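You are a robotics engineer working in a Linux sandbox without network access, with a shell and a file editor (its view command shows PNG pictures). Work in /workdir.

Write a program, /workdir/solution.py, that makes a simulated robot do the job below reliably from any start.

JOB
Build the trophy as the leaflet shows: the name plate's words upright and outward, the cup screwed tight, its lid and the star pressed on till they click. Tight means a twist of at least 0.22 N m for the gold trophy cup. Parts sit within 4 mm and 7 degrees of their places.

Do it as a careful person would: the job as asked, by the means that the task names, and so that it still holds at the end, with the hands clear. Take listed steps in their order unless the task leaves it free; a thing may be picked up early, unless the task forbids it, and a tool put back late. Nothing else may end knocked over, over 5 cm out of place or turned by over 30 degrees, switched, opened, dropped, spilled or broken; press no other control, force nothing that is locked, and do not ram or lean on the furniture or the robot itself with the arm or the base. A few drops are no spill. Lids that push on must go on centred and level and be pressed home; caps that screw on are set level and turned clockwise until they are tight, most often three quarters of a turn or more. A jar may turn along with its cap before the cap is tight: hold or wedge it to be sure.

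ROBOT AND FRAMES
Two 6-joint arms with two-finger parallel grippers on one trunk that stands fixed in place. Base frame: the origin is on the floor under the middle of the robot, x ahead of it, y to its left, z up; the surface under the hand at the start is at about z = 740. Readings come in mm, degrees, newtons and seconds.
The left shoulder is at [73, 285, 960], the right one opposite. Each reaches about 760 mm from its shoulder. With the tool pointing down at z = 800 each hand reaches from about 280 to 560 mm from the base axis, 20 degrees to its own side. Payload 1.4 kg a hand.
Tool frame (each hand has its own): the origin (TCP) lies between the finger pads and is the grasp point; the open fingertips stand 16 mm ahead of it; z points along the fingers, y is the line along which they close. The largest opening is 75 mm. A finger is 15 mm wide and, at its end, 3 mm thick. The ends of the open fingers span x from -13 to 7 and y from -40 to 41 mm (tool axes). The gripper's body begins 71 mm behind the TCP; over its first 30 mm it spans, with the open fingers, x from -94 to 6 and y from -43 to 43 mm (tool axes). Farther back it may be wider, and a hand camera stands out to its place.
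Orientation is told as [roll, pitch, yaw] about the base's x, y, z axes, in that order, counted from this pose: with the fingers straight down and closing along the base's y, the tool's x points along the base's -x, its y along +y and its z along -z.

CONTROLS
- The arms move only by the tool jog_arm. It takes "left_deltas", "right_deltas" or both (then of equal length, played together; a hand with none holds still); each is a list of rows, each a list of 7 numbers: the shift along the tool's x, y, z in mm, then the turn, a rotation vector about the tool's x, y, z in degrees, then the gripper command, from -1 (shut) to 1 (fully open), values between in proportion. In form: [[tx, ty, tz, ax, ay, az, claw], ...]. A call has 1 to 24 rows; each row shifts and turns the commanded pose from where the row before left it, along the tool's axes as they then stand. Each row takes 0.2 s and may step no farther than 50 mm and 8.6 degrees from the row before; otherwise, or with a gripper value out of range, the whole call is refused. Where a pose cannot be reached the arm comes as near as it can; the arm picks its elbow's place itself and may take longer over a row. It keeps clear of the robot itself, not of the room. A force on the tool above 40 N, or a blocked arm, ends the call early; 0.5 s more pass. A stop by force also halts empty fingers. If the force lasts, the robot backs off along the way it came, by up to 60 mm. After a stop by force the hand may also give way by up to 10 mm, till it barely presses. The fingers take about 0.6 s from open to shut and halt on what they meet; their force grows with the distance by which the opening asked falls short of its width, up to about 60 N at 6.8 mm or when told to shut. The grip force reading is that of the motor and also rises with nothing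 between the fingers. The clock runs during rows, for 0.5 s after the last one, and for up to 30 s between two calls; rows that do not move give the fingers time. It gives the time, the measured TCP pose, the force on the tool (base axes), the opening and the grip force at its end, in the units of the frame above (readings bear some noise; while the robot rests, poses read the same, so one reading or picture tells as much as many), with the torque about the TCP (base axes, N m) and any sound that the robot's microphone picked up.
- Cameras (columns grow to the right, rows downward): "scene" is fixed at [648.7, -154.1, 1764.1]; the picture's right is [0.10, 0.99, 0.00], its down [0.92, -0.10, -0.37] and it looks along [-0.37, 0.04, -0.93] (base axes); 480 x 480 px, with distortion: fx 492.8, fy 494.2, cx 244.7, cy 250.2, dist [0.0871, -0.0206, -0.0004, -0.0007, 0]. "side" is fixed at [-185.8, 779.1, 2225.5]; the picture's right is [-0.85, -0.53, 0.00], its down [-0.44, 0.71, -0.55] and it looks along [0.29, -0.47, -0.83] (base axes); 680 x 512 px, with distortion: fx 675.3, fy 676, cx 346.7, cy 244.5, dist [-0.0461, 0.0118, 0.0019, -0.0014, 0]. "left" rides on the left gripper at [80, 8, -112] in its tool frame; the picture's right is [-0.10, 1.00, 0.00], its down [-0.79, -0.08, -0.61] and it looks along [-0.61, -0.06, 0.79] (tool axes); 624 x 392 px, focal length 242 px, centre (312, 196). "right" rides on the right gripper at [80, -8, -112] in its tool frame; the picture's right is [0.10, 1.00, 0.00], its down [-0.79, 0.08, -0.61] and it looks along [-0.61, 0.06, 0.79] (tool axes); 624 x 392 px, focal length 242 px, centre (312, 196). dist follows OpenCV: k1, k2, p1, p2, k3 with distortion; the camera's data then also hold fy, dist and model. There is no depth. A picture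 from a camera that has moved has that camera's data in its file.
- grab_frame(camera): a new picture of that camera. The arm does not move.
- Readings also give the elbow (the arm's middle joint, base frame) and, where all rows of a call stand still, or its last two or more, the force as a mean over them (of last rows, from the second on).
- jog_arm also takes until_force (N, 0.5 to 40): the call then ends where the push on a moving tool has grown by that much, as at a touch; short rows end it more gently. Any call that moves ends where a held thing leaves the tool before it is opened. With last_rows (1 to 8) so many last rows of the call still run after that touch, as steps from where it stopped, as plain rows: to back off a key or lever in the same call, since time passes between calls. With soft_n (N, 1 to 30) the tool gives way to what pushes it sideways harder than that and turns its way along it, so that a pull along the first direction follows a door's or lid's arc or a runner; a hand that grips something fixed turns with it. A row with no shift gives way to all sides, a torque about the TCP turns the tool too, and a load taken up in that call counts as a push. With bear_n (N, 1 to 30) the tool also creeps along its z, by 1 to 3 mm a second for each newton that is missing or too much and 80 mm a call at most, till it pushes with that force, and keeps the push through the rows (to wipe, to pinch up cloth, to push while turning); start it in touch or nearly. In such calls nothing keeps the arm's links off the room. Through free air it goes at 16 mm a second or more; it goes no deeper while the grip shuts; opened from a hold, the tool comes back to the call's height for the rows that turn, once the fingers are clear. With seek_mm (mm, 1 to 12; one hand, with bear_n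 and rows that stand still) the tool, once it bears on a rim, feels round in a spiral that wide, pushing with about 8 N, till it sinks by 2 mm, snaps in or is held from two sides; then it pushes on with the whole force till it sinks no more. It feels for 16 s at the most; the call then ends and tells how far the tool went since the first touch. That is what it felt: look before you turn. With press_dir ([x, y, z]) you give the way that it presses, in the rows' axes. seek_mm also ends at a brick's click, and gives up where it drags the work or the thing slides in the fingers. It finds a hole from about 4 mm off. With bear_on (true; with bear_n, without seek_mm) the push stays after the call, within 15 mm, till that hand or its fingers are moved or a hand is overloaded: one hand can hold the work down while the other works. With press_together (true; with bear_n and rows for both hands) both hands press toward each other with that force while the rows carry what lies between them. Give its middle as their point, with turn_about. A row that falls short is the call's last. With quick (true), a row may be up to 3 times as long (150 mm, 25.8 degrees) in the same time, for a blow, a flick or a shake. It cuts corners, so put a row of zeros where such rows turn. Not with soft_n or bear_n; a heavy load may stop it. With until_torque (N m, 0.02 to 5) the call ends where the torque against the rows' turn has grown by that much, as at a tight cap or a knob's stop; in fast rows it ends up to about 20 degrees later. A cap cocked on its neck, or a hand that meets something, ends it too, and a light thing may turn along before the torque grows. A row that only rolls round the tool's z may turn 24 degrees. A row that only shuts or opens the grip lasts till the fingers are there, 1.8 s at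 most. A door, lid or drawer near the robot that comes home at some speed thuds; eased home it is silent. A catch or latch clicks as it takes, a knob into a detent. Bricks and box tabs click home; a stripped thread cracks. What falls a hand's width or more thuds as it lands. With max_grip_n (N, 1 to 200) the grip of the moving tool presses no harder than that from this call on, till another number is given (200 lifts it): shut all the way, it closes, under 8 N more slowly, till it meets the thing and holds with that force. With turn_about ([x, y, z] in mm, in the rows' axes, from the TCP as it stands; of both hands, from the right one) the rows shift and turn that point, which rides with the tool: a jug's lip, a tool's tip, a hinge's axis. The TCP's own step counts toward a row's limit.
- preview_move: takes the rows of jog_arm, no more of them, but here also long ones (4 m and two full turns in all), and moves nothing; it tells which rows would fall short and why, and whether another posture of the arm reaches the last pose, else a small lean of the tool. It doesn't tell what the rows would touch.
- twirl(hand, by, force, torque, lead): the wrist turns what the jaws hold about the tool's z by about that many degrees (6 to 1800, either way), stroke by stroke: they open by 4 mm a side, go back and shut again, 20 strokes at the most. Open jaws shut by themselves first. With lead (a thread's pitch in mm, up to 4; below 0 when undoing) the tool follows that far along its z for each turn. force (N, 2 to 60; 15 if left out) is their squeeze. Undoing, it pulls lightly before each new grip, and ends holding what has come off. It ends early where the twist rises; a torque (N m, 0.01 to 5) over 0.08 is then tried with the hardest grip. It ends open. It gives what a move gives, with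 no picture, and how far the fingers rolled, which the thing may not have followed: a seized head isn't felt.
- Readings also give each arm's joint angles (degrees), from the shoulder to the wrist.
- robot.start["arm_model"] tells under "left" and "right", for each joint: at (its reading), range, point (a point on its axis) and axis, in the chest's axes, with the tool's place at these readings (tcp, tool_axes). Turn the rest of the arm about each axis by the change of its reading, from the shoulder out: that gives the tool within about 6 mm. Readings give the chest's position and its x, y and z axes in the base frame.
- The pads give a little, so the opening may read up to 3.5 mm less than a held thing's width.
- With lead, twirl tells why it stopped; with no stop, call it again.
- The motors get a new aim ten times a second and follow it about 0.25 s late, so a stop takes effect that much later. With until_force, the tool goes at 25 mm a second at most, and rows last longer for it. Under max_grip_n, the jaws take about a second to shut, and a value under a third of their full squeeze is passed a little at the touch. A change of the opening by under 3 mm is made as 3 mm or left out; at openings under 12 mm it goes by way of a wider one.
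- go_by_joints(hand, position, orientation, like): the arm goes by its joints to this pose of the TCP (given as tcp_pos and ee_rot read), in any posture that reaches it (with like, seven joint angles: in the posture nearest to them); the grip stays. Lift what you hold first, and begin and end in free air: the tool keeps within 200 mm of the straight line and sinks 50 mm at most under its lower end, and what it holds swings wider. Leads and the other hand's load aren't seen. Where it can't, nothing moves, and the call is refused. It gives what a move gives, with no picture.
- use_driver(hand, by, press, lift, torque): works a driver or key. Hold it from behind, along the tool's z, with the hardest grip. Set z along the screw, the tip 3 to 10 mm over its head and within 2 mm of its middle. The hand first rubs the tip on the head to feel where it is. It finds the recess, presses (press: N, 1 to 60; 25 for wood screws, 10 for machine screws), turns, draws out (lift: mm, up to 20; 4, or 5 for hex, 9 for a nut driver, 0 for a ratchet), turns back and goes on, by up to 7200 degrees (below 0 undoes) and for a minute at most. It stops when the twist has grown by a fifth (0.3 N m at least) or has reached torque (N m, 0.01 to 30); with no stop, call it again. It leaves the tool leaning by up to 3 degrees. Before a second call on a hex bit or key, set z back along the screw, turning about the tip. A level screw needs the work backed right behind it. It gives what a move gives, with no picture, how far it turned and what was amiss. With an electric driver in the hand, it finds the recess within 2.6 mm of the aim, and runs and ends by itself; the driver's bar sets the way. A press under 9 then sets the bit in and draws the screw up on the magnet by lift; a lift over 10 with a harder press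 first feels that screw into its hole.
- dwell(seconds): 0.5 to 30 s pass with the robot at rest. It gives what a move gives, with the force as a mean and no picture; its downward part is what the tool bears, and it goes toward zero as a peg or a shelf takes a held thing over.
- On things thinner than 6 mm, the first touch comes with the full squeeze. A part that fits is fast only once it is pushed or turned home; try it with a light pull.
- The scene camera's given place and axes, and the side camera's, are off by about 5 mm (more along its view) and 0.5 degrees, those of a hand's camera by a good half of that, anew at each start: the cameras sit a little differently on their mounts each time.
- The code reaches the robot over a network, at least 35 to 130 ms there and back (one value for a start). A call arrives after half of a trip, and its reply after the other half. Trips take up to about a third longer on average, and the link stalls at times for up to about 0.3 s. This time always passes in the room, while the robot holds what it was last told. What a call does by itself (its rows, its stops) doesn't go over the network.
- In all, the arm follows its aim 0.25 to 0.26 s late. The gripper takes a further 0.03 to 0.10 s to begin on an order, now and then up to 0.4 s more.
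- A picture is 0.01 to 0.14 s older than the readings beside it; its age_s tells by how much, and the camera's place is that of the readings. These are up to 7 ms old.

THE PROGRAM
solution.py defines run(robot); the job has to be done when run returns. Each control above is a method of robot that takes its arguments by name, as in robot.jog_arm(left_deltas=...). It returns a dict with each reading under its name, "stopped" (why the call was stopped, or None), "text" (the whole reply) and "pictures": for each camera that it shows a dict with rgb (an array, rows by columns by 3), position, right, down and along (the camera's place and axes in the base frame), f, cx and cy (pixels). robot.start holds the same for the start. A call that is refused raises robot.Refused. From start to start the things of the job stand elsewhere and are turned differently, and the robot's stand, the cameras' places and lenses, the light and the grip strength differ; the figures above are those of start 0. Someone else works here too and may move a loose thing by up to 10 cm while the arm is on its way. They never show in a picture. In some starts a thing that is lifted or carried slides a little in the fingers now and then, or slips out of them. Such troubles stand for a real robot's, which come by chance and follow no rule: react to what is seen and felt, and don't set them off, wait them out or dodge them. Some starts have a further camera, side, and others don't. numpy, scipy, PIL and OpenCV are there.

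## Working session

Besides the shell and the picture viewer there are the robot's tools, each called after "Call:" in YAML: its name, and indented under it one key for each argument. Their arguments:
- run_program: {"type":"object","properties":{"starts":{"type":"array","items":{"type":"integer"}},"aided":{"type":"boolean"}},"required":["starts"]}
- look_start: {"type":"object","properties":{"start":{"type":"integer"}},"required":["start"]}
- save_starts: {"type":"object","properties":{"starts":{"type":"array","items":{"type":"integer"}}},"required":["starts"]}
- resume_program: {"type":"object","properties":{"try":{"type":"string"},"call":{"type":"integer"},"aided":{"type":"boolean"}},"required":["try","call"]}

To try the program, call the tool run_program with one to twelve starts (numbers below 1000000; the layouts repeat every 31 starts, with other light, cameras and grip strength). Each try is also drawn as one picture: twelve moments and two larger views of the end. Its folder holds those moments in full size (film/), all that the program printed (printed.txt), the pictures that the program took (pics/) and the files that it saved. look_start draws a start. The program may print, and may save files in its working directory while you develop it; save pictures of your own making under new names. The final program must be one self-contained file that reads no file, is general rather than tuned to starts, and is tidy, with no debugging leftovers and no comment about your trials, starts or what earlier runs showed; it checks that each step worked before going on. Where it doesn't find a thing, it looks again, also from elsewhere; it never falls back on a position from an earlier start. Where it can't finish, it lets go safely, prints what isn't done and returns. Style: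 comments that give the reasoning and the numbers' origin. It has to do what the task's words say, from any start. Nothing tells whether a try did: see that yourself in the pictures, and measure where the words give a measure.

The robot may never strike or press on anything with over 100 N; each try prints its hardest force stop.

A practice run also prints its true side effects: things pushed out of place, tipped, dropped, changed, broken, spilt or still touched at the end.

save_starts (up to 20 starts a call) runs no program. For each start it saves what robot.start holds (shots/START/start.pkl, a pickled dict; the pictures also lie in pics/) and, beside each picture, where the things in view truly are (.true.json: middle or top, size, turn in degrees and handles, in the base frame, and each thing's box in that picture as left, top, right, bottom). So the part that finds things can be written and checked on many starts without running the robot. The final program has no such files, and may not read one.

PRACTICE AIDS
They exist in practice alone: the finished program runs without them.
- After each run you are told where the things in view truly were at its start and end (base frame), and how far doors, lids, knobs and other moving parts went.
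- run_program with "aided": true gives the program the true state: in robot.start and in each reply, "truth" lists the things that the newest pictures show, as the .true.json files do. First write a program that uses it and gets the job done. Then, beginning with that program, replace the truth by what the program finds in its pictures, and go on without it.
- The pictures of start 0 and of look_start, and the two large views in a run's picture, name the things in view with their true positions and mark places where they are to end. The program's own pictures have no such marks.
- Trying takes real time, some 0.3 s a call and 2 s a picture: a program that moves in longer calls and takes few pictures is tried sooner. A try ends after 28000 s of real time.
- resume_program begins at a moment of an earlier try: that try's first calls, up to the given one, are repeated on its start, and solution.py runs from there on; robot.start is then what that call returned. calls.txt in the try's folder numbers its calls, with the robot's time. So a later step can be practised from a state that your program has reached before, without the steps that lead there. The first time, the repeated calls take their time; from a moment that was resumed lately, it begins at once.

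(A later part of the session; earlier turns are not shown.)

```bash
cd /workdir && cat src/i_hands.py
```

```text
# ---------------------------------------------------------------------------------------------
# Fetching things and setting them down.
# ---------------------------------------------------------------------------------------------

ANY_WAY = np.arange(0, 360, 15)


class Grip:
    """How the pads meet a part.

    height: on the z axis of a frame in the part. ahead: of the TCP. width: of the part there.
    squeeze: in N. floor: the fingertips' least height. spins, leans: the tool's turns about
    that axis and from it. price: counts against this grip in planning.
    """

    def __init__(self, height, ahead, width, squeeze, floor,
                 spins=ANY_WAY, leans=np.arange(0, 360, 5), frame=np.eye(4), price=0):
        self.width, self.squeeze, self.floor, self.frame, self.price = width, squeeze, floor, frame, price
        self.pads, self.opening = carry(frame, height * Z), min(width + 24, 75)
        pad = shift(0.45 * ahead - 4, 0, ahead)         # on the finger's slanting middle line
        tools = frame @ shift(height * Z) @ turn(Z, spins)[:, None] @ turn(Y, -np.array(leans)) @ DOWN @ inverse(pad)
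        self.tools = tools.reshape(-1, 4, 4)

    def tools_for(self, pose):
        """The tool's poses on a part at that pose, with the fingers pointing down and clear of the table."""
        tools, frame = pose @ self.tools, pose @ self.frame
        # The jaws close level, but round a part that lies on its side they may turn by 30 degrees.
        standing = frame[2, 2] > 0.9
        tools = tools[(abs(tools[..., 2, 1]) < (0.06 if abs(frame[2, 2]) > 0.9 else 0.51)) & (tools[..., 2, 2] < -0.45)]
        lowest = fingertip_height(tools) - abs(tools[..., 2, 1]) * self.opening / 2
        floor = frame[2, 3] + self.floor if standing else TABLE - 1.5
        return shift(np.maximum(floor - lowest, 0)[:, None] * Z) @ tools


def by_foot(height, ahead, width):
    """A grip on a toppled part, from its side or from below, that leaves its head free for the other hand."""
    return Grip(height, ahead, width, 40, 0, np.r_[-30:31:15, 150:211:15], np.arange(65, 296, 10))


def across_star(x, y, spin, width):
    """A grip on the lying star, at that place from its middle."""
    return Grip(5, 9, width, 25, -1.5, [spin, spin + 180], frame=inverse(STAR_LYING) @ shift(x, y, 0))


def across_plate(y, spin, width):
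    """A grip on the lying plate, that far from its middle toward a long edge."""
    return Grip(1, 14, width, 50, -1.5, [spin, spin + 180], np.arange(-50, 51, 5),
                inverse(resting('plate')) @ shift(0, y, 0), 1)


# Heights and widths are the models'. A part's first grip is for putting it in, its second for holding it out.
# The base is carried by what is still bare of its rod, and at last by the cup.
# The plate is best held by its ends, where the camera sees its face, and else by its faces; the leans
# keep the hand off the rod. The star is held out by its lower points.
GRIPS = {'base': [*(Grip(125, 0, 6, 60, floor) for floor in (62, 134, 163)),
                  Grip(214, 2, 55.2, 60, 180, leans=[-15, 0, 15])],
         'plate': [Grip(33, 9, 62, 50, 27, [90], np.arange(40, 65, 5)),
                   Grip(33, 14, 62, 50, 0, [90, 270], np.r_[75:106:5, 255:286:5]),
                   Grip(33, 9, 2, 50, 27, [0, 180], np.r_[-50:-10:5, 60], price=10)],
         'drum': [Grip(9, 9, 55.7, 40, 1), by_foot(7, 9, 55.7)],
         'dish': [Grip(4, 10, 53.6, 40, -1.5), by_foot(4, 9, 53.6)],
         'column': [Grip(60, 0, 39.1, 30, 20), by_foot(12, 4, 39.1)],
         'top': [Grip(10, 9, 47.7, 40, 1), by_foot(9, 9, 47.7)],
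         'stem': [Grip(26, 4, 24, 60, 6), by_foot(2, 5, 32)],
         'cup': [Grip(54, 2, 55.2, 40, 20), by_foot(34, 4, 53)],
         'lid': [Grip(26, 8, 15.8, 40, 19), by_foot(7.4, 8, 56)],
         'star': [Grip(35.9, 5, 36.1, 60, 0, [90], [22]), across_star(0, 16, 90, 22.3)]}
# Further grips, only for moving these two away from where they are hard to take.
SPARE_GRIPS = {'plate': [across_plate(0, 0, 38), *(across_plate(y, 90, 62) for y in (-12, 0, 12))],
               'star': [across_star(0, -5.8, 90, 36.1), across_star(0, 5.6, 0, 49),
                        across_star(3.5, 4.9, 54, 36.1), across_star(-3.5, 4.9, -54, 36.1)]}
FINGERTIP = np.array([[x, 0, FINGER[-1][0], 1] for x in FINGER[-1][1:3]])
BASE_WEIGHT = 8.0                               # N, weighed by the arm

# A way to move a thing: the arm, its grip, the tool's pose in the thing's frame, and where to.
Plan = namedtuple('Plan', 'cost arm grip tool target')


def lack(value, wanted, unit):
    """The price of a value that falls short of the wanted one. A price of 1 is a slight drawback, 10 a grave one."""
    return (np.maximum(wanted - value, 0) / unit) ** 2


def leaning(tools):
    """The angles by which tools lean from pointing straight down."""
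    return np.degrees(np.arccos(np.clip(-tools[..., 2, 2], -1, 1)))


def fingertip_height(tools):
    return (tools[..., 2, :] @ FINGERTIP.T).min(-1)


def backed(tools, top):
    """The tool poses drawn back along their own axes, till the fingertips are 22 mm over that height."""
    length = np.clip((top + 22 - fingertip_height(tools)) / np.maximum(-tools[..., 2, 2], 0.1), 35, 110)
    return tools @ shift(-length[..., None] * Z)


def all_ways(spots, rest=np.eye(4)):
    """Poses on these spots, in every heading."""
    return (shift(spots)[:, None] @ turn(Z, ANY_WAY) @ rest).reshape(-1, 4, 4)


def crowding(arm, tools, opening, other_tool, other_opening):
    """How awkwardly near to the other hand each of these tool poses brings an arm's hand."""
    own, theirs = (S[S[:, 3] > 0] for S in (hand_spheres(arm.side, opening), hand_spheres(-arm.side, other_opening)))
    centres = carry(other_tool, theirs[:, :3])
    gap = np.array([(cdist(carry(tool, own[:, :3]), centres) - own[:, 3:] - theirs[:, 3]).min() for tool in tools])
    return np.where(gap > 25, lack(gap, 70, 15), np.inf)


class Handler(Bench):
    def strain(self, arm, stages, opening, skip):
        """How awkward it is to lead the tool through these stages (each an array of poses); inf if it can't."""
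        q = arm.rig.joints(np.array(stages))
        spare = leeway(q).min(0)
        cost = np.full(len(spare), np.inf)
        q, spare, able = q[:, spare > 1.5], spare[spare > 1.5], spare > 1.5
        if able.any():
            gap = self.room.clearance(arm, q, opening, skip=(*skip, 'other arm'), floor=False).min(0)
            # Best are 14 degrees to each joint's limit, a straight wrist, and 15 mm to everything.
            cost[able] = lack(spare, 14, 5) + ((q[0, :, 4] - 90) / 30) ** 2 + (q[0, :, 5] / 80) ** 2
            cost[able] += np.where(gap > 1, lack(gap, 15, 7), np.inf)
            # The robot's shelf shouldn't come between the camera and what the fingers hold.
            eye, aim = (place(np.array(stages)[:, able] @ T) for T in (arm.rig.mount, shift(25 * Z)))
            share = np.clip((eye - SHELF)[..., 2] / np.maximum(eye - aim, 1)[..., 2], 0, 1)
            cost[able] += lack((eye[..., 0] + share * (aim - eye)[..., 0]).min(0), SHELF[0] + 20, 8)
        return cost

    def company(self, name):
        """The obstacles that a hand has to come near in taking a thing."""
        return ('base', 'rod') if name == 'base' else (name, 'stand') if self.raised(name) else (name,)

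    def grasps(self, name, arms, grips):
        """For each arm and grip: the tool's poses in the thing's frame, and how awkward each is to take."""
        for arm, grip in itertools.product(arms, grips):
            if arm.held == name and arm.grip is grip:
                yield arm, grip, inverse(arm.hold)[None], np.zeros(1)
            elif name in self.poses and not arm.held and len(tools := grip.tools_for(self.poses[name])):
                stages = [tools, backed(tools, self.top(name)), shift(20 * Z) @ tools]
                taking = grip.price + self.strain(arm, stages, grip.opening, self.company(name))
                yield arm, grip, inverse(self.poses[name]) @ tools[taking < np.inf], taking[taking < np.inf]

    def plan(self, name, targets, prices=0.0, rises=(0, 30), skip=(), lean=60, grasps=None):
        """The easiest way to take a thing and bring it to one of the target poses, each with its price.

        rises: the heights over a target through which it has to pass. lean: the most that the tool
        may lean from the vertical there. Returns None if there is no way.
        """
        best = Plan(np.inf, *[None] * 4)
        grips = [GRIPS[name][len(set(self.built) & {'column', 'stem', 'cup'})]] if name == 'base' else GRIPS[name]
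        for arm, grip, tools, taking in self.grasps(name, self.arms, grips) if grasps is None else grasps:
            leans = np.degrees(np.arccos(np.clip(-targets[:, 2, :3] @ tools[:, :3, 2].T, -1, 1)))
            # A first sieve: the wrist can't be farther from the shoulder than the arm is long.
            spans = cdist(place(inverse(targets) @ shift(shoulder(arm.side))), place(tools @ shift(-44, 0, -240)))
            least = np.reshape(prices, (-1, 1)) + taking + (leans / 25) ** 2
            least = np.where((leans <= lean + 1) & (spans < 545), least, np.inf)
            order = np.argsort(least, axis=None)
            for first in range(0, min(len(order), 40000), 500):
                m, n = np.unravel_index(order[first:first + 500], least.shape)
                if least[m[0], n[0]] >= best.cost:
                    break
                ends = targets[m] @ tools[n]
                stages = [shift(rise * Z) @ ends for rise in rises] + [shift(rises[0] * Z) @ ends @ shift(-50 * Z)]
                cost = least[m, n] + self.strain(arm, stages, grip.opening, (*self.company(name), *skip))
                k = cost.argmin()
                if cost[k] < best.cost:
                    best = Plan(cost[k], arm, grip, tools[n[k]], targets[m[k]])
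        return best if best.arm else None

    def close_on(self, arm, name, grip, pose, goal):
        """Shuts the jaws on a thing at that pose, with the tool at the goal."""
        if norm(place(arm.pose) - place(goal)) > 2.5:
            arm.nudge(goal, free=False)
        width = arm.shut(grip.squeeze)
        print('    shut', name, width, place(arm.pose) - place(goal), rotvec(arm.pose @ inverse(goal)))  #DBG
        # The pads give by up to 3.5 mm.
        if not max(grip.width - 4.5, 0.5) < width < grip.width + 2.5:
            self.let_go(arm, carry(pose, self.model(name).points)[:, 2].max())
            raise Trouble(f'the fingers did not close on the {name} as they should')
        hold = inverse(arm.pose) @ pose
        arm.held, arm.grip = name, grip
        arm.hold = arm.first_hold = shift(-carry(hold, grip.pads)[1] * Y) @ hold

    def fetch(self, name, plan):
        """Looks at the thing from close by, takes it, and lifts it clear."""
        arm = plan.arm
        self.park(arm.other)
        if arm.held == name:
            return
        arm.open(plan.grip.opening)
        self.travel(arm, backed(self.poses[name] @ plan.tool, self.top(name)))
        pose = self.locate(arm, name)
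        goal = pose @ plan.tool
        arm.settle(backed(goal, self.top(name)), tries=1)
        # The last mm go straight down: fingertips that meet the table stay where they meet it.
        near = shift(8 * Z) @ goal @ shift(-5 * Z)
        arm.line(near)
        arm.settle(near, tries=2)
        arm.line(near, shift(5 * Z) @ goal, goal, pace=3, free=False)
        if name == 'plate' and self.lies(name):
            # The fingertips have to reach past it, or else bear down, or they would ride up over its 2 mm.
            if self.raised(name):
                arm.line(goal := shift(-4 * Z) @ goal, pace=3, free=False)
            if not self.raised(name) or (arm.pose - goal)[2, 3] > 2:
                arm.press(7)
        self.close_on(arm, name, plan.grip, pose, goal)
        self.note(name, None)
        self.lost_at = place(pose)
        arm.push = BASE_WEIGHT * Z * (name == 'base')
        arm.line(shift(20 * Z) @ arm.pose, pace=6)
        self.observe(arm)

    def withdraw(self, arm, goal):
        """Moves the tool straight toward a pose, as far as the arm reaches and keeps off the robot itself."""
        poses = np.array([between(arm.pose, goal, part) for part in np.linspace(0, 1, 11)])
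        q = arm.rig.joints(poses)
        centres, radii = self.room.body(arm, np.nan_to_num(q), arm.opening)
        gap = (self.room.own_gap(arm, np.nan_to_num(q), centres) - radii)[:, :-8].min(1)
        reached = np.cumprod((leeway(q) > min(leeway(arm.q) - 0.5, 1)) & (gap > min(gap[0] - 1, 3))).sum()
        if reached > 1:
            arm.line(poses[reached - 1])

    def let_go(self, arm, top):
        """Opens the fingers and draws them back till they are over that height."""
        arm.open(arm.opening + 20)
        self.withdraw(arm, backed(arm.pose, top))
        if fingertip_height(arm.pose) < top + 10:
            self.withdraw(arm, shift((top + 20 - fingertip_height(arm.pose)) * Z) @ arm.pose)

    def set_down(self, arm, target):
        name, goal = arm.held, target @ inverse(arm.hold)
        self.travel(arm, shift(25 * Z) @ goal)
        self.observe(arm)
        # If the thing has shifted in the fingers, the table will turn it back; only its height matters.
        planned, lowest = (carry(pose, self.model(name).points)[:, 2].min() for pose in (target, goal @ arm.hold))
        goal = shift((planned - lowest) * Z) @ goal
        arm.settle(shift(8 * Z) @ goal, tries=1)
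        arm.line(shift(-2 * Z) @ goal, pace=3, free=False)
        if arm.push.any():
            arm.press(0)
        if name == 'star':
            middle = carry(target, MODELS[name].middle)
            target = shift(*middle[:2], TABLE) @ turn(Z, heading(target[:3, 2]) + 90) @ STAR_LYING
        self.note(name, target)
        self.let_go(arm, self.top(name))
        self.locate(arm, name)

    def free_spots(self, name, radius):
        """Places on the table with room for a thing of that radius, and the room to spare at each."""
        spots = np.dstack([self.room.centres, np.full(Room.CELLS, TABLE)])[::2, ::2].reshape(-1, 3)
        skip = (name, 'rod') if name == 'base' else (name,)
        # A hand needs no room at the table's edge, so a mm to spare counts threefold there.
        spare = np.minimum(self.room.gap(spots, skip) - radius, 3 * (self.room.lookup(self.room.table, spots) - radius))
        return spots[spare > 15], spare[spare > 15]

    def put_away(self, arm):
        """Sets the held thing down on the nearest free spot, the way it was picked up."""
        name, arm.hold = arm.held, arm.first_hold
        spots, spare = self.free_spots(name, 66 if name == 'base' else 32)
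        prices = norm((spots - place(arm.pose))[:, :2], axis=1) / 50 + lack(spare, 60, 20)
        self.lay(name, spots, prices)

    def relay(self, name, arms):
        """Moves a part to where these arms have it at hand: 400 mm out, mid-way in the reach of an upright tool."""
        spots, spare = self.free_spots(name, 32)
        radii = np.array([norm((spots - shoulder(arm.side))[:, :2], axis=1) for arm in arms])
        spare = np.minimum(spare, spots[:, 0] - SHELF[0] - 32)
        self.lay(name, spots, (((radii - 400) / 50) ** 2).mean(0) + lack(spare, 80, 20))

    def lay(self, name, spots, prices):
        """Moves a thing to the best of these spots."""
        rests, grip = [resting(name)], next((arm.grip for arm in self.arms if arm.held == name), None)
        if grip is GRIPS['star'][0]:
            # Held along its axis, the star is stood on its peg at a slant, from which it sinks flat.
            rests = [shift(0, STAR_MIDDLE, 3) @ turn(X, 52) @ turn(Z, 180)]
        elif name == 'plate' and grip in GRIPS[name][::2]:
            rests = [np.eye(4)]
        elif name in TILTS and (grip is GRIPS[name][1] or self.lies(name)):
            rests = toppled(name)
        targets = np.concatenate([all_ways(spots, rest) for rest in rests])
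        self.move(name, targets, np.tile(np.repeat(prices, len(ANY_WAY)), len(rests)))

    def move(self, name, targets, prices=0.0):
        grasps = self.grasps(name, self.arms, GRIPS[name] + SPARE_GRIPS[name]) if name in SPARE_GRIPS else None
        plan = self.plan(name, targets, prices, grasps=grasps)
        if plan is None:
            raise Trouble(f'there is no way to move the {name}')
        print('  move', name, plan.arm.name, round(plan.cost, 1), place(plan.target), heading(plan.target[:3, 0]), angle(plan.tool[:3, 2], -Z))  #DBG
        self.fetch(name, plan)
        self.set_down(plan.arm, plan.target)

    def meetings(self, name, taker, takes):
        """Yields plans for the other hand to hold a part out, each with one of the taker's poses on the part."""
        giver = taker.other
        spots = np.mgrid[280:521:60, -120:121:80, 900:1061:80].reshape(3, -1).T
        wrists = (turn(X, np.arange(-60, 61, 20))[:, None] @ turn(Z, np.arange(-90, 91, 30))).reshape(-1, 4, 4)
        tools = np.array([facing(taker.side, spot, np.arange(10, 91, 20)) for spot in spots])
        tools = (tools[..., None, :, :] @ wrists).reshape(-1, 4, 4)
        prices = self.strain(taker, [tools, tools @ shift(-70 * Z)], 60, ()) + (leaning(tools) / 25) ** 2
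        tools, prices = tools[prices < 30], prices[prices < 30]
        # A part is passed low and well inside the table's edge: what falls may bounce about as far as it dropped.
        margins = self.room.lookup(self.room.table, place(tools))
        prices += np.minimum(lack(margins, tools[:, 2, 3] - TABLE - 30, 40), 16)
        grasps = self.grasps(name, [giver], [giver.grip if giver.held else GRIPS[name][1]])
        for take, (_, grip, own, taking) in itertools.product(takes, grasps):
            # The star's points leave so little to hold that it has to be taken in an easy, well measured posture.
            if len(own) and (name != 'star' or taking.min() < 4):
                grasp = giver, grip, own, taking + crowding(giver, own, grip.width, take, GRIPS[name][0].opening)
                if plan := self.plan(name, tools @ inverse(take), prices, (0,), lean=120, grasps=[grasp]):
                    yield plan, take

    def hand_over(self, name, takers, flip=np.eye(4)):
        """Gets a part into one of these hands in the grip for putting it in, and returns that hand.

        A lying part can only be picked up from its side, but has to be put in along its axis. So the
        other hand picks it up and holds it out. flip: takes the part as if it were turned by that.
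        """
        grip = GRIPS[name][0]
        takes = flip @ grip.tools[leaning(grip.tools) < 56]
        if name in ROUND:
            takes = takes[(leaning(takes) < 1) & (abs(takes[:, 0, 1]) > 0.999)]     # across the jaws that hold it
        for _ in range(3):
            options = [option for taker in takers for option in self.meetings(name, taker, takes)]
            if options:
                break
            self.relay(name, [taker.other for taker in takers])
        else:
            raise Trouble(f'the {name} cannot be held out')
        plan, take = min(options, key=lambda option: option[0].cost)
        giver, taker = plan.arm, plan.arm.other
        print('  pass', round(plan.cost, 1), place(plan.target), giver.rig.joints(plan.target @ plan.tool), taker.rig.joints(plan.target @ take))  #DBG
        self.fetch(name, plan)
        mark('fetched')  #DBG
        self.travel(giver, plan.target @ inverse(giver.hold))
        self.observe(giver)
        taker.open(grip.opening)
        pose = giver.pose @ giver.hold
        self.lost_at = place(pose)
        self.travel(taker, pose @ take @ shift(-70 * Z))
        mark('met')  #DBG
        for back in (35, 12):
            pose = self.sight_held_out(taker, pose)
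            taker.settle(pose @ take @ shift(-back * Z), tries=2)
        taker.line(pose @ take, pace=4)
        self.close_on(taker, name, grip, pose @ flip, pose @ take)
        giver.open(giver.opening + 12)
        self.withdraw(giver, giver.pose @ shift(-60 * Z))
        self.park(giver)
        giver.open(75)
        self.observe(taker)
        return taker

    def regrip_plate(self):
        """Passes the plate from hand to hand till it is held by its upper corners, its words toward the camera."""
        words = 0
        for _ in range(5):
            # Each pass changes the edge that is held and, unless the words are merely upside down, the face.
            flip = about(MODELS['plate'].middle, turn(Y if words else X, 180))
            takers = [arm.other for arm in self.arms if arm.held] or self.arms
            words = self.read_plate(self.hand_over('plate', takers, flip))
            if words > 0:
                return
        raise Trouble('the words on the plate cannot be made out')

    @staticmethod
    def sight_held_out(taker, guess):
        """The pose of the part in the other hand, from a picture of the taker's camera."""
        view, giver = taker.look(), taker.other
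        hand = fingers(giver.opening, 1).moved(guess @ inverse(giver.hold))
        fit = view.fit(MODELS[giver.held], guess, (4, 4, 4, 2, 2, 2), 14, hand)
        print('    held out', round(fit.support, 2), place(inverse(guess) @ fit.pose), rotvec(inverse(guess) @ fit.pose))  #DBG
        if fit.support < 0.45:
            giver.unsure = True
            raise Trouble(f'the {giver.held} is not seen in the other hand')
        return fit.pose

    def retreat(self, arm):
        """Takes a hand up out of harm's way, with what it still holds."""
        arm.resync()
        if arm.held and abs(arm.opening - arm.width) > min(0.5 * arm.width, 5):
            self.lost_at = place(arm.pose)
            arm.open(75)
        if arm.held == 'base':
            arm.push = BASE_WEIGHT * Z
            return self.put_away(arm)
        if not arm.held and arm.claw < 1:
            self.let_go(arm, TABLE)
        lowest = carry(arm.pose, self.load(arm))[:, 2].min() if arm.held else fingertip_height(arm.pose)
        at_trophy = 'base' in self.poses and norm((place(arm.pose) - place(self.poses['base']))[:2]) < 60
        over = self.top('base') if at_trophy else TABLE + ROD_TIP
        if lowest < over + 20:
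            self.withdraw(arm, shift((over + 25 - lowest) * Z) @ arm.pose)
        if not arm.held:
            arm.open(75)

    def recover(self, part, again):
        """Finds out afresh where everything is. After a repeated mishap, the part is also found or taken anew."""
        for arm in self.arms:
            self.retreat(arm)
        if again and part in self.poses:
            self.lost_at = place(self.poses.pop(part))
        self.take_stock()
        doubtful = [arm for arm in self.arms if arm.held and (arm.unsure or again or arm.grip not in GRIPS[arm.held])]
        for arm in self.arms:
            arm.unsure = False
        for arm in doubtful:
            if arm.grip in GRIPS['plate']:
                self.regrip_plate()
            else:
                self.put_away(arm)
```

```bash
cd /workdir && cat src/j_job.py src/z_run.py; cat x17.py
```

```text
# ---------------------------------------------------------------------------------------------
# The job.
# ---------------------------------------------------------------------------------------------

CUP_TURNING = Grip(54, 2, 55.2, 60, 20, np.arange(0, -360, -10), [0])


class Job(Handler):
    def __init__(self, robot):
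        super().__init__(robot)
        self.turned, self.twists = 0, []        # how far the cup has been turned, and the twists read on the way

    def near_arm(self):
        return min(self.arms, key=self.radius)

    def radius(self, arm):
        return norm((place(self.poses['base']) - shoulder(arm.side))[:2])

    def site_prices(self, spots):
        """How ill each spot suits the building: cup, lid and star need an upright tool high over it."""
        prices = []
        for arm in self.arms:
            radius = norm((spots - shoulder(arm.side))[:, :2], axis=1)
            # An upright tool reaches that high from about 220 to 345 mm out; a part beyond 570 mm has to be relayed.
            far = sum(norm((place(T) - shoulder(arm.side))[:2]) > 570
                      for name, T in self.poses.items() if name in ROUND)
            prices.append(((radius - 285) / 35) ** 2 + 0.7 * far)
        # The survey measures the arms over the parts, so they are less true far out to the sides.
        return np.min(prices, 0) + lack(380, abs(spots[:, 1]), 80)

    def plate_plan(self):
        return self.plan('plate', self.poses['base'][None] @ SEATS['plate'], rises=(0, 45), skip=('base',))

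    def site_for_plate(self):
        """A pose for the base in which the plate can be brought to its holder, if possible on a good site."""
        here = self.poses['base']
        spots, spare = self.free_spots('base', 66)
        # Should the base be shifted while one hand holds the plate, the other has to be able to reach it.
        farthest = np.max([norm((spots - shoulder(arm.side))[:, :2], axis=1) for arm in self.arms], 0)
        prices = np.minimum(self.site_prices(spots), 12) + lack(spare, 90, 30) + np.minimum(lack(520, farthest, 25), 20)
        try:
            for patience in range(20):
                self.note('base', None)
                wish = self.plan('plate', all_ways(spots, SEATS['plate']), np.repeat(prices, len(ANY_WAY)), (0, 45))
                if wish is None:
                    break
                site = wish.target @ inverse(SEATS['plate'])
                self.note('base', site)
                fitting = self.plate_plan()
                self.note('base', here)
                moving = self.plan('base', site @ turn(Z, ANY_WAY))
                if fitting and moving and fitting.cost < wish.cost + 2 and moving.cost < 4 + patience:
                    return site
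                prices[norm(spots - place(site), axis=1) < 70] += 5
        finally:
            self.note('base', here)
        return None

    def turn_base_for_plate(self):
        """Moves and turns the base, unless the plate can easily be put in as it stands."""
        plan = self.plate_plan()
        easy = plan and plan.cost < (8 if plan.arm.held else 5 + plan.grip.price)
        if easy and norm(place(plan.target) - shoulder(plan.arm.side)) < 560:
            return
        site = self.site_for_plate()
        for _ in range(0 if site is None else 2):
            self.move('base', site @ turn(Z, ANY_WAY), 30 * (ANY_WAY > 0))
            if norm(rotvec(site @ inverse(self.poses['base']))) < 10:
                break

    def ensure_site(self):
        """Keeps the base where an arm can finish the trophy, with room for it to wander in the screwing."""
        slack = 35 if 'stem' in self.built else 15 * ('drum' in self.built)
        for _ in range(3):
            if 220 - slack < self.radius(self.near_arm()) < 345 + slack:
                return
            spots, spare = self.free_spots('base', 66)
            prices = self.site_prices(spots) + lack(spare, 70, 30)
            self.move('base', all_ways(spots), np.repeat(prices, len(ANY_WAY)))

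    # --- Feeling a part in ---------------------------------------------------------------------

    def lead(self, arm, *poses, pace=2):
        """Leads the held part through these poses; where it can't follow, it presses with 0.5 N a mm."""
        arm.line(*(pose @ inverse(arm.hold) for pose in poses), pace=pace, free=False)

    def present(self, arm, pose):
        """Brings the held part's underside as exactly as can be to that pose, in free air."""
        arm.settle(pose @ inverse(arm.hold), place(arm.hold))

    def slot_plate(self, arm, seat, side):
        """Feeds the plate into its slot, first the lower corner on that side. Tells whether it went in.

        The slot has well under a mm of play, but its back is the block's face, which stands from
        18 mm (the rails' tops) to 25 mm over the seat: each corner in turn is leant on that.
        """
        corner = np.array([31.0 * side, 1, 0])

        def pose(out, back, up, dip=6, lead=2):
            """That corner's offset from its place, and the degrees by which it dips and leads toward the block."""
            slant = turn(Z, side * lead) @ turn(Y, side * dip) @ turn(X, 1.5)
            return seat @ shift(side * out, back, up) @ about(corner, slant)

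        def reached():
            return (carry(inverse(seat) @ arm.pose @ arm.hold, corner) - corner) * [side, 1, 1]

        def back_out():
            self.lead(arm, pose(-2.5, min(reached()[1], 0) - 1, 28, 3, 0), pace=4)
            return False

        for _ in range(3):
            self.present(arm, pose(-2.5, -4, 22))
            if 20.3 < reached()[2] < 23.5:
                break
        print('    before', reached())  #DBG
        self.lead(arm, pose(-2.5, 2.5, 22))
        face = reached()[1]
        print('    leant', reached(), arm.force)  #DBG
        if not -2.3 < face < 3.3:
            return back_out()
        # Down the face, then along it till the corner meets the end of the slot.
        self.lead(arm, pose(-2.5, face + 1.5, 21), pose(-2.5, face + 1.5, 14.5), pose(5, face + 1.5, 14.5))
        end = reached()[0]
        print('    corner', reached(), arm.force)  #DBG
        if end > 3.5 or reached()[2] > 16.3:
            return back_out()
        # The other corner is swung against the face, and dips in.
        self.lead(arm, pose(end + 1, face + 1, 14.5), pose(end + 1, face + 1, 14.5, lead=-2),
                  pose(end, face + 1, 8, dip=2, lead=-1.5))
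        print('    both', reached(), arm.force)  #DBG
        if place(inverse(seat) @ arm.pose @ arm.hold)[2] > 13.5:
            return back_out()
        self.lead(arm, seat @ shift(*reached()[:2] * [side, 1], 0), pace=3)
        print('    home', reached(), arm.force)  #DBG
        return reached()[2] < 4 or back_out()

    def insert_plate(self):
        if self.lies('plate'):
            self.regrip_plate()
        self.turn_base_for_plate()
        mark('base')  #DBG
        plan = self.plate_plan()
        if plan is None:
            raise Trouble('there is no way to bring the plate to its holder')
        arm = plan.arm
        self.fetch('plate', plan)
        self.travel(arm, shift(45 * Z) @ self.poses['base'] @ SEATS['plate'] @ inverse(arm.hold))
        mark('hover')  #DBG
        # Taken by its faces, straight from the stand, the plate is seen edge on and can't be read.
        if arm.grip.width > 2 and self.read_plate(arm) < 1:
            arm.unsure = True
            raise Trouble('the plate is held the wrong way round')
        for side in (1, -1) * 3:
            self.present(arm, self.locate(arm, 'base') @ SEATS['plate'] @ shift(0, -5, 30))
            seat = self.locate(arm, 'base') @ SEATS['plate']
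            if self.plate_plan() is None:
                raise Trouble('the plate has shifted in the fingers')
            if self.slot_plate(arm, seat, side):
                return self.release(arm, SEATS['plate'])
        raise Trouble('the plate does not go into its holder')

    def release(self, arm, seat):
        """Lets go of the held part on the trophy, and checks that it is on that seat, if need be from all sides."""
        name, self.lost_at = arm.held, place(self.poses['base'] @ seat)
        top = max(self.top('base'), carry(arm.pose @ arm.hold, MODELS[name].points)[:, 2].max())
        self.let_go(arm, top)
        self.room.posts[name] = [(*self.lost_at[:2], 30, top)]
        views = itertools.chain([self.observe(arm)], self.circle_round(arm, self.lost_at))
        if not any(self.seated(view, name, seat) for view in views):
            raise Trouble(f'the {name} is not seen on its seat')
        self.build(name, seat)

    def find_hole(self, arm, entry):
        """Taps the held part down lightly here and there round the entry pose, till it sinks in.

        Returns the pose at which it entered. The holes have about 1 mm of play, and the arm lands
        about as far from its aim; so each tap goes where the odds are best after the misses so far.
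        """
        def offset():
            return place(arm.pose @ arm.hold) - place(entry)

        def tap(aim, level):
            self.present(arm, shift(*aim, level + 4.5) @ entry)
            before = offset()
            self.lead(arm, shift(*aim, level - 4.5) @ entry, pace=2.5)
            print('    tap', aim, before, offset(), arm.force)  #DBG
            return before, offset()

        # A first tap beside the hole tells the height at which the part is stopped.
        aim = 5 * arm.pose[:2, 1]
        touch = tap(aim, 0)[1]
        level, drift = touch[2] - 0.5, 0.4 * (touch[:2] - aim)
        # A picture errs mostly along its line of sight, so that height also tells where the hole is. What
        # is left is about a pixel or two (1.5 mm), with a long tail for a camera that is a degree askew.
        sight = place(entry) - place(arm.rig.camera(arm.q))
        grid = np.moveaxis(np.mgrid[-6:6.01:0.25, -6:6.01:0.25], 0, -1)
        odds = (1 + (norm(grid - 0.6 * level * sight[:2] / sight[2], axis=2) / 1.5) ** 2) ** -2
        for misses in range(32):
            if misses > 1:
                self.observe(arm)               # each tap may swivel the part a little between the pads
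            aim = grid[np.unravel_index(cv2.GaussianBlur(odds, (0, 0), 3).argmax(), odds.shape)] - drift
            before, touch = tap(aim, level)
            middle = (before + touch)[:2] / 2
            if touch[2] < level - 1.3:
                self.lead(arm, shift(*middle, level - 7) @ entry)
                print('    deeper', offset(), arm.force)  #DBG
                if offset()[2] < level - 3:
                    return shift(*middle, level) @ entry
            level += 0.4 * (touch[2] - level)
            drift += 0.3 * (touch[:2] - aim - drift)
            for spot in (middle, touch[:2]):
                odds *= 1 - 0.65 * np.exp(-norm(grid - spot, axis=2) ** 2)
        arm.unsure = True
        raise Trouble(f'the {arm.held} does not go in')

    def lower(self, arm, entry, way):
        """Leads the held part that far down from the entry pose, in stages, so that nothing is forced."""
        def depth():
            return (place(entry) - place(arm.pose @ arm.hold))[2]

        def sinks(stage, aside):
            goal = min(depth() + stage, way)
            self.lead(arm, shift(aside - (goal + 1) * Z) @ entry, pace=stage / 3)
            print('    lower', aside[:2], goal, place(arm.pose @ arm.hold) - place(entry), arm.force)  #DBG
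            return depth() > goal - 2 - stage / 5

        # A part may catch on the rod's upper 26 mm; it is then lifted and tried a little aside.
        for aside in np.vstack([np.zeros(3), circle(1.2, 0, 4), circle(2, 0, 6), circle(3, 0, 6)]):
            if aside.any():
                self.lead(arm, shift(aside + (2 - depth()) * Z) @ entry)
            while sinks(6, aside):
                if depth() > min(way - 3.2, 26):
                    while depth() < way - 5.2 and sinks(16, np.zeros(3)):
                        pass
                    return
        raise Trouble(f'the {arm.held} is caught on the way down')

    def bring(self, name, height, lean, spins=ANY_WAY):
        """Fetches a part, by way of a nearer spot if need be, and holds it over the trophy."""
        for relays in range(5):
            # Farther out than 430 mm an arm stops too unsurely to find a hole.
            near = self.near_arm()
            arms = [arm for arm in self.arms if arm is near or self.radius(arm) < 430]
            grasps = self.grasps(name, arms, GRIPS[name][:1])
            entries = self.poses['base'] @ shift(height * Z) @ turn(Z, np.array(spins))
            plan = self.plan(name, entries, rises=(0, 25, -10), skip=('base', 'rod'), lean=lean, grasps=grasps)
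            # An awkward posture is also a less well measured one, so a second handling pays.
            if plan and (plan.cost < 4 or relays or plan.arm.held):
                break
            if self.lies(name):
                self.hand_over(name, [near] if name == 'star' else self.arms)
            else:
                self.relay(name, [near])
        else:
            raise Trouble(f'the {name} cannot be brought to the trophy')
        arm = plan.arm
        print('  bring', name, arm.name, round(plan.cost, 1), round(angle(plan.tool[:3, 2], -Z)), round(self.radius(arm)))  #DBG
        self.fetch(name, plan)
        self.travel(arm, shift(25 * Z) @ plan.target @ inverse(arm.hold))
        entry = inverse(self.poses['base']) @ plan.target
        self.present(arm, shift(10 * Z) @ self.over(arm, entry))
        return arm, self.over(arm, entry)

    def over(self, arm, entry):
        """A pose given in the base's frame, placed by a fresh picture of the trophy."""
        point = carry(self.locate(arm, 'base'), place(entry))
        return at(point, self.poses['base'] @ entry)

    def thread(self, name):
        """Leads a part down the rod to its seat, or till the rod's tip is 8 mm from the palm."""
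        self.ensure_site()
        arm, entry = self.bring(name, ROD_TIP, 25)
        mark('over ' + name)  #DBG
        entry = self.find_hole(arm, entry)
        tool = entry @ inverse(arm.hold)
        room = (carry(inverse(tool), place(entry))[2] + 71 - 8) / -tool[2, 2]       # the palm is 71 mm behind the TCP
        self.lower(arm, entry, min(ROD_TIP - SEATS[name][2, 3], room))
        self.release(arm, SEATS[name])

    def slip_into_dish(self, arm, entry, side):
        """Dips the column's foot on that side into the dish, whose round wall centres it. Tells whether it went in.

        Tapped on the rim, the column would swivel between the pads. At a slant of 8 degrees, the most that
        the rod inside allows, that edge is 2.7 mm lower than its middle and goes in without a touch.
        """
        way = side * arm.pose[:3, 1] * [1, 1, 0]

        def pose(along, down, slant):
            edge = place(entry) + 19.5 * way
            return shift(along * way - down * Z) @ about(edge, twist(slant * np.cross(Z, way))) @ entry

        self.present(arm, pose(-7, -3, 8))
        self.lead(arm, pose(-7, 3.5, 8))
        print('    dipped', place(arm.pose @ arm.hold) - place(entry), arm.force)  #DBG
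        self.lead(arm, pose(3.5, 4, 8))
        print('    wall', place(arm.pose @ arm.hold) - place(entry), arm.force)  #DBG
        self.lead(arm, pose(3.5, 4, 8), pose(3, 5, 0), pose(1, 9, 0))
        print('    down', place(arm.pose @ arm.hold) - place(entry), arm.force)  #DBG
        return (place(entry) - place(arm.pose @ arm.hold))[2] > 4.5

    def place_column(self):
        """The column is wide enough to go over the rod unaided, but has to find the dish, whose rim is 8 mm high."""
        self.ensure_site()
        arm, entry = self.bring('column', ROD_TIP, 25)
        mark('over column')  #DBG
        rim = SEATS['column'][2, 3] + 8
        for side, aside in zip((1, -1) * 4, (0, 0, 2, -2, -2, 2, 4, -4)):
            self.lead(arm, at([*entry[:2, 3], TABLE + rim + 10], entry), pace=8)
            entry = at(carry(self.locate(arm, 'base'), rim * Z) + aside * np.cross(arm.pose[:3, 1], Z), entry)
            if self.slip_into_dish(arm, entry, side):
                return self.release(arm, SEATS['column'])
        arm.unsure = True
        raise Trouble('the column does not go into the dish')

    # --- The cup, its lid and the star ---------------------------------------------------------

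    def place_cup(self):
        self.ensure_site()
        arm, entry = self.bring('cup', ROD_TIP, 25)
        mark('over cup')  #DBG
        self.find_hole(arm, entry)
        self.release(arm, self.seat('cup'))

    def best_stroke(self):
        """The arm, and the tool's poses in the cup's frame, for the longest clockwise turn up to 180 degrees."""
        cup = self.poses['base'] @ self.built['cup']
        tools = CUP_TURNING.tools_for(cup)
        best = (-np.inf,)
        for arm in self.arms:
            cost = self.strain(arm, [tools, shift(3 * Z) @ tools], 75, ('base', 'rod'))
            for first, length in itertools.product(range(36), range(5, 20)):
                span = (first + np.arange(length)) % 36
                if (worth := (3 - cost[span]).sum()) > best[0]:
                    best = worth, arm, inverse(cup) @ tools[span]
        if len(best) == 1:
            raise Trouble('the cup is out of reach for turning')
        return best[1:]

    def screw_cup(self):
        """Turns the cup, stroke by stroke, till the twist is well over 0.22 N m.

        The base would turn along at 0.15 N m, so the hand bears down on it meanwhile. It then slips
        at about 0.5 N m, which also keeps the thread from being forced.
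        """
        arm, tools = self.best_stroke()
        self.park(arm.other)
        arm.open(75)
        self.travel(arm, backed(self.poses['base'] @ self.built['cup'] @ tools[0], self.top('base')))
        twists, base, limit = self.twists, self.poses['base'], self.turned + 360 * (THREAD + 3)
        while self.turned < limit:
            cup = self.take_cup(arm, at(place(self.locate(arm, 'base')), base), tools[0])
            for first in range(0, len(tools) - 1, 3):
                goals = cup @ tools[first:first + 4]
                arm.push = -(12 if self.turned < 360 * (THREAD - 1) else 18) * Z
                arm.line(*goals, pace=12, free=False)
                self.turned += 10 * (len(goals) - 1)
                twists.append(arm.read('torque')[2])
                # The first turn is loose, so it shows what the joints' friction adds to the reading.
                tight = min(twists[-2:]) - np.median(twists[:12]) > 0.3
                print('    twist', self.turned, twists[-1], round((arm.command - arm.motors)[5], 1), arm.force, place(arm.pose) - place(goals[-1]))  #DBG
                # A base that walks round one of its corners drags the hand aside, and would tip.
                if tight or norm((place(arm.pose) - place(goals[-1]))[:2]) > 7.5:
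                    break
            arm.press(0)
            arm.open(75)
            self.built['cup'] = shift(max(THREAD - self.turned / 360, 0) * Z) @ SEATS['cup']
            if tight:
                return self.let_go(arm, self.top('base'))
            arm.line(*shift((place(arm.pose) - place(goals[-1])) * [1, 1, 0]) @ cup @ tools[:first + 4][::-1], pace=15)
        raise Trouble('the cup does not come tight')

    def press_home(self, arm, name):
        """Bears down harder and harder till the click is heard."""
        for newtons in range(10, 56, 5):
            if 'snap' not in arm.heard:
                arm.press(newtons)
                print('    press', newtons, arm.force, place(arm.pose), arm.heard)  #DBG
        arm.press(0)
        if 'snap' not in arm.heard:
            raise Trouble(f'the {name} does not click')
        self.clicked.add(name)

    def fit_lid(self):
        self.face_arm()
        arm, entry = self.bring('lid', SEATS['lid'][2, 3] + 6, 15)
        mark('over lid')  #DBG
        arm.heard = ''
        self.find_hole(arm, entry)
        self.press_home(arm, 'lid')
        self.release(arm, SEATS['lid'])

    def face_arm(self):
        """Turns the trophy by its cup, clockwise, till the plate faces the nearer arm or away from it."""
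        for _ in range(4):
            self.ensure_site()
            arm = self.near_arm()
            self.read_heading(arm)
            base = self.poses['base']
            degrees = (heading(base[:3, 1]) - heading(place(base) - shoulder(arm.side)) + 30) % 180 - 30
            if degrees < 30:
                return
            turner, tools = self.best_stroke()
            spare = max(len(tools) - round(degrees / 10) - 1, 0)
            tools = tools[spare // 2:len(tools) - (spare + 1) // 2]
            self.park(turner.other)
            if turner.held:
                self.put_away(turner)
            turner.open(75)
            self.travel(turner, backed(base @ self.built['cup'] @ tools[0], self.top('base')))
            cup = self.take_cup(turner, self.locate(turner, 'base'), tools[0])
            turner.line(*cup @ tools, pace=8, free=False)
            self.let_go(turner, self.top('base'))
        raise Trouble('the trophy does not turn')

    def take_cup(self, arm, base, tool):
        """Shuts the jaws on the cup's rim. Returns the cup's pose, at the height at which the hand has come to rest."""
        cup = base @ self.built['cup']
        arm.settle(cup @ tool)
        if abs(arm.shut(CUP_TURNING.squeeze) - CUP_TURNING.width + 1) > 3:
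            raise Trouble('the fingers did not close on the cup as they should')
        return shift((arm.pose - cup @ tool)[2, 3] * Z) @ cup

    def fit_star(self):
        self.face_arm()
        arm, entry = self.bring('star', SEATS['star'][2, 3] + 8, 34, [0, 180])
        mark('over star')  #DBG
        arm.heard = ''
        entry = self.find_hole(arm, entry)
        self.press_home(arm, 'star')
        self.release(arm, at(place(SEATS['star']), inverse(self.poses['base']) @ entry))

    def attempt(self, part, step, *arguments):
        """Does a step; after a mishap it takes stock and, unless its part is in place by then, begins again."""
        for tries in range(8):
            try:
                if tries and self.poses:
                    self.recover(part, tries > 1)
                if part not in self.built:
                    step(*arguments)
                return
            except (Trouble, self.link.robot.Refused) as trouble:
                print(f'Mishap: {trouble}.')
                print(' ' + '>'.join(f.name for f in traceback.extract_tb(sys.exc_info()[2])[1:])); tr(self, *TT); mark('mishap')  #DBG
        raise Trouble('too many mishaps')

    def steps(self):
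        """What the leaflet asks, in its order: (what is then done, the part that it adds, the step, its arguments)."""
        return [('kit found', None, self.survey),
                ('name plate put in', 'plate', self.insert_plate),
                ('drum put on', 'drum', self.thread, 'drum'),
                ('dish put on', 'dish', self.thread, 'dish'),
                ('column put on', 'column', self.place_column),
                ('top put on', 'top', self.thread, 'top'),
                ('stem put on', 'stem', self.thread, 'stem'),
                ('cup put on', 'cup', self.place_cup),
                ('cup screwed tight', None, self.screw_cup),
                ('lid pressed on', 'lid', self.fit_lid),
                ('star pressed on', 'star', self.fit_star)]

    def stand_clear(self):
        """Sets down whatever is still held, and takes both hands away."""
        for arm in self.arms:
            for action in (self.retreat, lambda arm: arm.held and self.put_away(arm), self.park):
                try:
                    action(arm)
                except (Trouble, self.link.robot.Refused) as trouble:
                    print(f'Mishap: {trouble}.')


def run(robot):
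    job = Job(robot)
    steps = job.steps()
    try:
        while steps:
            job.attempt(*steps[0][1:])
            print(f'Done: {steps.pop(0)[0]}.')
    except Trouble as trouble:
        print(f'Giving up, {trouble}. Not done: {"; ".join(step[0] for step in steps)}.')
    finally:
        job.stand_clear()
def experiment(b):
    b.attempt(None,b.survey); mark('kit found')
    rng=np.random.default_rng(int(abs(b.link.robot.start['left_tcp_pos'][0])*10))
    first=[1]
    def step():
        if not first: return b.insert_plate()
        first.pop()
        P=b.poses['plate']
        plan=b.plan('plate',(shift(30*Z)@P)[None],rises=(0,30))
        b.fetch('plate',plan); a=plan.arm
        off=np.array([rng.uniform(-10,40),rng.uniform(-14,14),rng.choice([0,0,15,40,70])])
        if rng.random()<.15: a.line(shift(-16*Z)@a.pose,pace=4,free=False)
        else: a.line(shift(P[:3,:3]@off)@about(place(a.pose),turn(Z,rng.uniform(-30,30)))@a.pose)
        b.lost_at=place(a.pose); a.open(75); a.send([],3); b.retreat(a); tr(b,'plate','stand')
        _print(TT['plate']['centre'],TT['plate']['tilt'],TT['stand']['centre'])
        raise Trouble('dropped on purpose')
    b.attempt('plate',step); mark('plate'); _print('ALL DONE')
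```

```bash
cd /workdir && sed -n 1,100p runs/075_start5/dbg.txt | cut -c1-200
```

```text
[55] -- kit found call 55 clock 99.5 cpu 42
[58]     sight plate 0.82 0.8 [-1.39  0.15 -1.14] [-0.06 -0.06 -0.46]
[65]     shut plate 60.9 [1.21 0.24 1.43] [-0.12 -0.21 -0.08]
[67]     hold plate 0.78 [-0.13 -0.08 -0.06] [ 0.01 -0.27  0.03] 60.9
[74]   truth plate [576.0, 231.0, 748.0] y-104 t113 | stand [611.0, 217.0, 747.0] y-104 t0
[74] Mishap: dropped on purpose.
[74]  step
[75]   truth base [628.0, 55.0, 824.0] y-88 t0 | plate [576.0, 231.0, 748.0] y-104 t113 | drum [428.0, 23.0, 749.0] y-159 t0 | dish [461.0, -132.0, 746.0] y-54 t0 | column [517.0, 318.0, 775.0] y146 t
[75] -- mishap call 75 clock 153.0 cpu 43
[81]     sight base 0.85 0.75 [ 0.01 -0.8  -0.36] [ 0.02 -0.02 -0.16]
[81]     sight base 0.85 0.77 [ 0.39 -0.09 -0.46] [ 0.03 -0.01 -0.03]
[81]     seated plate 0.59 0.0 0 0.44 [  0.14  -0.35 -10.76]
[81]     sight drum 0.84 0.88 [-0.37 -0.62  0.27] [-0.01 -0.    0.  ]
[81]     sight dish 0.43 0.53 [-10.8    3.33  -0.41] [ 0. -0.  0.]
[81]     sight column 0.85 0.85 [ 0.51 -0.25 -0.21] [ 0.   -0.01 -0.  ]
[81]     sight top 0.46 0.55 [ 0.16 -0.67  0.03] [-0. -0.  0.]
[81]     sight stem 0.9 0.92 [ 0.12 -0.49  0.25] [-0.  0. -0.]
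[81]     sight cup 0.9 0.91 [-0.9  -0.16  1.72] [-0.01 -0.02  0.  ]
[81]     sight lid 0.22 0.0 [-13.86  21.95  -0.98] [-0. -0. -0.]
[81]     sight lid 0.12 0.0 [ 22.25 -29.52   1.64] [ 0. -0. -0.]
[81]     sight star 0.81 0.76 [ 0.01 -0.56  0.29] [-0.   -0.    0.09]
[81]     sight stand 0.67 0.59 [-1.47 -0.68  0.85] [ 0.01 -0.   -0.14]
[83]     sight base 0.79 0.71 [-1.64  1.   -0.8 ] [ 0.04 -0.03  0.42]
[83]     seated plate 0.49 0.0 0 0.42 [ 0.12 -0.43 -9.34]
[83]     sight lid 0.0 0.0 [0. 0. 0.] [-0. -0.  0.]
[83]     sight lid 0.0 0.0 [0. 0. 0.] [-0. -0.  0.]
[85]     sight base 0.8 0.73 [ 1.48 -0.28  0.74] [-0.04 -0.01 -0.28]
[85]     seated plate 0.57 0.0 0 0.51 [  0.2   -0.33 -10.49]
[85]     sight lid 0.85 0.89 [ 2.14 -3.18  0.27] [-0. -0.  0.]
[85]     rests [(array([574.76, 228.41, 741.  ]), 0, np.float64(1.63)), (array([573.51, 229.12, 748.22]), 21, np.float64(2.32)), (array([613.22, 238.98, 763.  ]), 90, np.float64(0.62))]
[85]     stock ['plate'] {'plate': array([590.73, 224.73, 754.94])}
[85]   pass 20.0 [398.67 -34.19 898.89] [ 29.74  28.86 136.24 -58.35  46.5  -21.74] [ 26.15  21.67 103.89  31.26  44.1  -76.  ]
[88]     sight plate 0.83 0.88 [-1.42  0.6   0.13] [ 0.   -0.01 -0.29]
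[95]     shut plate 61.0 [-0.36 -0.73 -0.98] [-0.15 -0.08  0.17]
[97]     hold plate 0.81 [ 2.07 -0.04  0.74] [ 0.02 -0.16 -0.04] 60.9
[97] -- fetched call 97 clock 185.7 cpu 47
[100]     hold plate 0.79 [ 0.05 -0.12 -0.13] [-0.02  0.01  0.01] 60.9
[103] -- met call 103 clock 204.3 cpu 47
[104]     held out 0.92 [-1.16  0.26  0.99] [ 0.1  -0.45 -0.26]
[108]     held out 0.84 [-0.38 -0.62 -0.69] [-1.54 -0.13 -0.04]
[114]     shut plate 61.0 [-0.25  0.04 -0.34] [ 0.04  0.32 -0.26]
[120]     hold plate 0.87 [-0.4  -0.11  0.95] [-0.   -0.09 -0.01] 61.0
[121]     hold plate 0.87 [-0.08  0.    0.13] [-0.01 -0.04 -0.  ] 61.0
[121]     words 0.1051578 -3.0701771540993112
[121]   pass 25.8 [ 523.55 -124.46  977.95] [ 10.41  14.11 146.41 -63.55  80.56 104.48] [26.69 56.38 61.02 -1.61 34.25 80.22]
[121] -- fetched call 121 clock 225.6 cpu 49
[125]     hold plate 0.83 [-0.25  0.22  0.74] [-0.04 -0.23  0.07] 61.0
[127] -- met call 127 clock 247.6 cpu 49
[128]     held out 0.68 [0.5  0.56 1.57] [ 0.4  -0.17 -0.17]
[130]     held out 0.66 [-0.28 -0.82  0.14] [-0.24  0.43  0.06]
[136]     shut plate 61.0 [ 0.02 -0.04  0.12] [-0.19  0.23  0.07]
[142]     hold plate 0.84 [ 0.11 -0.59 -0.28] [ 0.05 -0.17 -0.1 ] 61.0
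[143]     hold plate 0.85 [ 0.04 -0.01 -0.1 ] [ 0.03 -0.16 -0.07] 61.0
[143]     words 0.095241636 3.110236749165631
[143]   move base right 6.9 [ 340. -100.  740.] -149.99999999999997 49.99999999999999
[148]     sight base 0.75 0.62 [-2.46 -2.42 -1.55] [-0.11 -0.09 -0.06]
[156]     shut base 5.2 [-2.22 -1.41 -2.7 ] [-0.17  0.15 -0.35]
[157]    call 157 ['stopped in row 7 (right hand): the arm was blocked; the commanded pose is now the measured one']
[158] Mishap: the right arm stopped: stopped in row 7 (right hand): the arm was blocked; the commanded pose is now the measured one.
[158]  step>insert_plate>turn_base_for_plate>move>fetch>line>_traced>follow>send
[159]   truth base [618.0, 47.0, 828.0] y-88 t3 | plate [314.0, 401.0, 1048.0] y-67 t15 | drum [428.0, 23.0, 749.0] y-159 t0 | dish [461.0, -132.0, 746.0] y-54 t0 | column [517.0, 318.0, 775.0] y146 t
[159] -- mishap call 159 clock 298.1 cpu 50
[161]   move base right 5.6 [600.  20. 740.] -105.00000000000001 49.77383650842436
[162]    call 162 ['stopped in row 13 (right hand): the arm was blocked; the commanded pose is now the measured one']
[163] Mishap: the right arm stopped: stopped in row 13 (right hand): the arm was blocked; the commanded pose is now the measured one.
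[163]  recover>retreat>put_away>lay>move>set_down>travel>swing>_traced>follow>send
[164]   truth base [594.0, 19.0, 827.0] y-105 t2 | plate [314.0, 401.0, 1048.0] y-67 t15 | drum [428.0, 23.0, 749.0] y-159 t0 | dish [461.0, -132.0, 746.0] y-54 t0 | column [517.0, 318.0, 775.0] y146 
[164] -- mishap call 164 clock 304.2 cpu 50
[166]   move base right 5.4 [580.  20. 740.] -105.00000000000001 49.77383650842436
[167]    call 167 ['stopped in row 7 (right hand): the arm was blocked; the commanded pose is now the measured one']
[168] Mishap: the right arm stopped: stopped in row 7 (right hand): the arm was blocked; the commanded pose is now the measured one.
[168]  recover>retreat>put_away>lay>move>set_down>travel>swing>_traced>follow>send
[169]   truth base [573.0, 18.0, 827.0] y-104 t2 | plate [314.0, 401.0, 1048.0] y-67 t15 | drum [428.0, 23.0, 749.0] y-159 t0 | dish [461.0, -132.0, 746.0] y-54 t0 | column [517.0, 318.0, 775.0] y146 
[169] -- mishap call 169 clock 309.0 cpu 50
[171]   move base right 5.5 [580.  20. 740.] -105.00000000000001 49.77383650842436
[172]    call 172 ['stopped in row 6 (right hand): the arm was blocked; the commanded pose is now the measured one']
[173] Mishap: the right arm stopped: stopped in row 6 (right hand): the arm was blocked; the commanded pose is now the measured one.
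[173]  recover>retreat>put_away>lay>move>set_down>travel>swing>_traced>follow>send
[174]   truth base [573.0, 17.0, 826.0] y-105 t1 | plate [314.0, 401.0, 1048.0] y-67 t15 | drum [428.0, 23.0, 749.0] y-159 t0 | dish [461.0, -132.0, 746.0] y-54 t0 | column [517.0, 318.0, 775.0] y146 
[174] -- mishap call 174 clock 313.8 cpu 50
[176]   move base right 5.5 [580.  20. 740.] -105.00000000000001 49.77383650842436
[177]    call 177 ['stopped in row 6 (right hand): the arm was blocked; the commanded pose is now the measured one']
[178] Mishap: the right arm stopped: stopped in row 6 (right hand): the arm was blocked; the commanded pose is now the measured one.
[178]  recover>retreat>put_away>lay>move>set_down>travel>swing>_traced>follow>send
[179]   truth base [573.0, 17.0, 825.0] y-105 t1 | plate [314.0, 401.0, 1048.0] y-67 t15 | drum [428.0, 23.0, 749.0] y-159 t0 | dish [461.0, -132.0, 746.0] y-54 t0 | column [517.0, 318.0, 775.0] y146 
[179] -- mishap call 179 clock 318.4 cpu 50
[181]   move base right 5.5 [580.  20. 740.] -105.00000000000001 49.77383650842436
[182]    call 182 ['stopped in row 6 (right hand): the arm was blocked; the commanded pose is now the measured one']
[183] Mishap: the right arm stopped: stopped in row 6 (right hand): the arm was blocked; the commanded pose is now the measured one.
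[183]  recover>retreat>put_away>lay>move>set_down>travel>swing>_traced>follow>send
[184]   truth base [574.0, 17.0, 824.0] y-105 t0 | plate [314.0, 401.0, 1048.0] y-67 t15 | drum [428.0, 23.0, 749.0] y-159 t0 | dish [461.0, -132.0, 746.0] y-54 t0 | column [517.0, 318.0, 775.0] y146 
[184] -- mishap call 184 clock 323.1 cpu 50
[186]   move base right 5.5 [580.  20. 740.] -105.00000000000001 49.77383650842436
[187]    call 187 ['stopped in row 6 (right hand): the arm was blocked; the commanded pose is now the measured one']
[188] Mishap: the right arm stopped: stopped in row 6 (right hand): the arm was blocked; the commanded pose is now the measured one.
[188]  recover>retreat>put_away>lay>move>set_down>travel>swing>_traced>follow>send
[189]   truth base [574.0, 17.0, 825.0] y-105 t0 | plate [314.0, 401.0, 1048.0] y-67 t15 | drum [428.0, 23.0, 749.0] y-159 t0 | dish [461.0, -132.0, 746.0] y-54 t0 | column [517.0, 318.0, 775.0] y146 
[189] -- mishap call 189 clock 327.8 cpu 50
[189]  Traceback (most recent call last):
  File "solution.py", line 2536, in run
```

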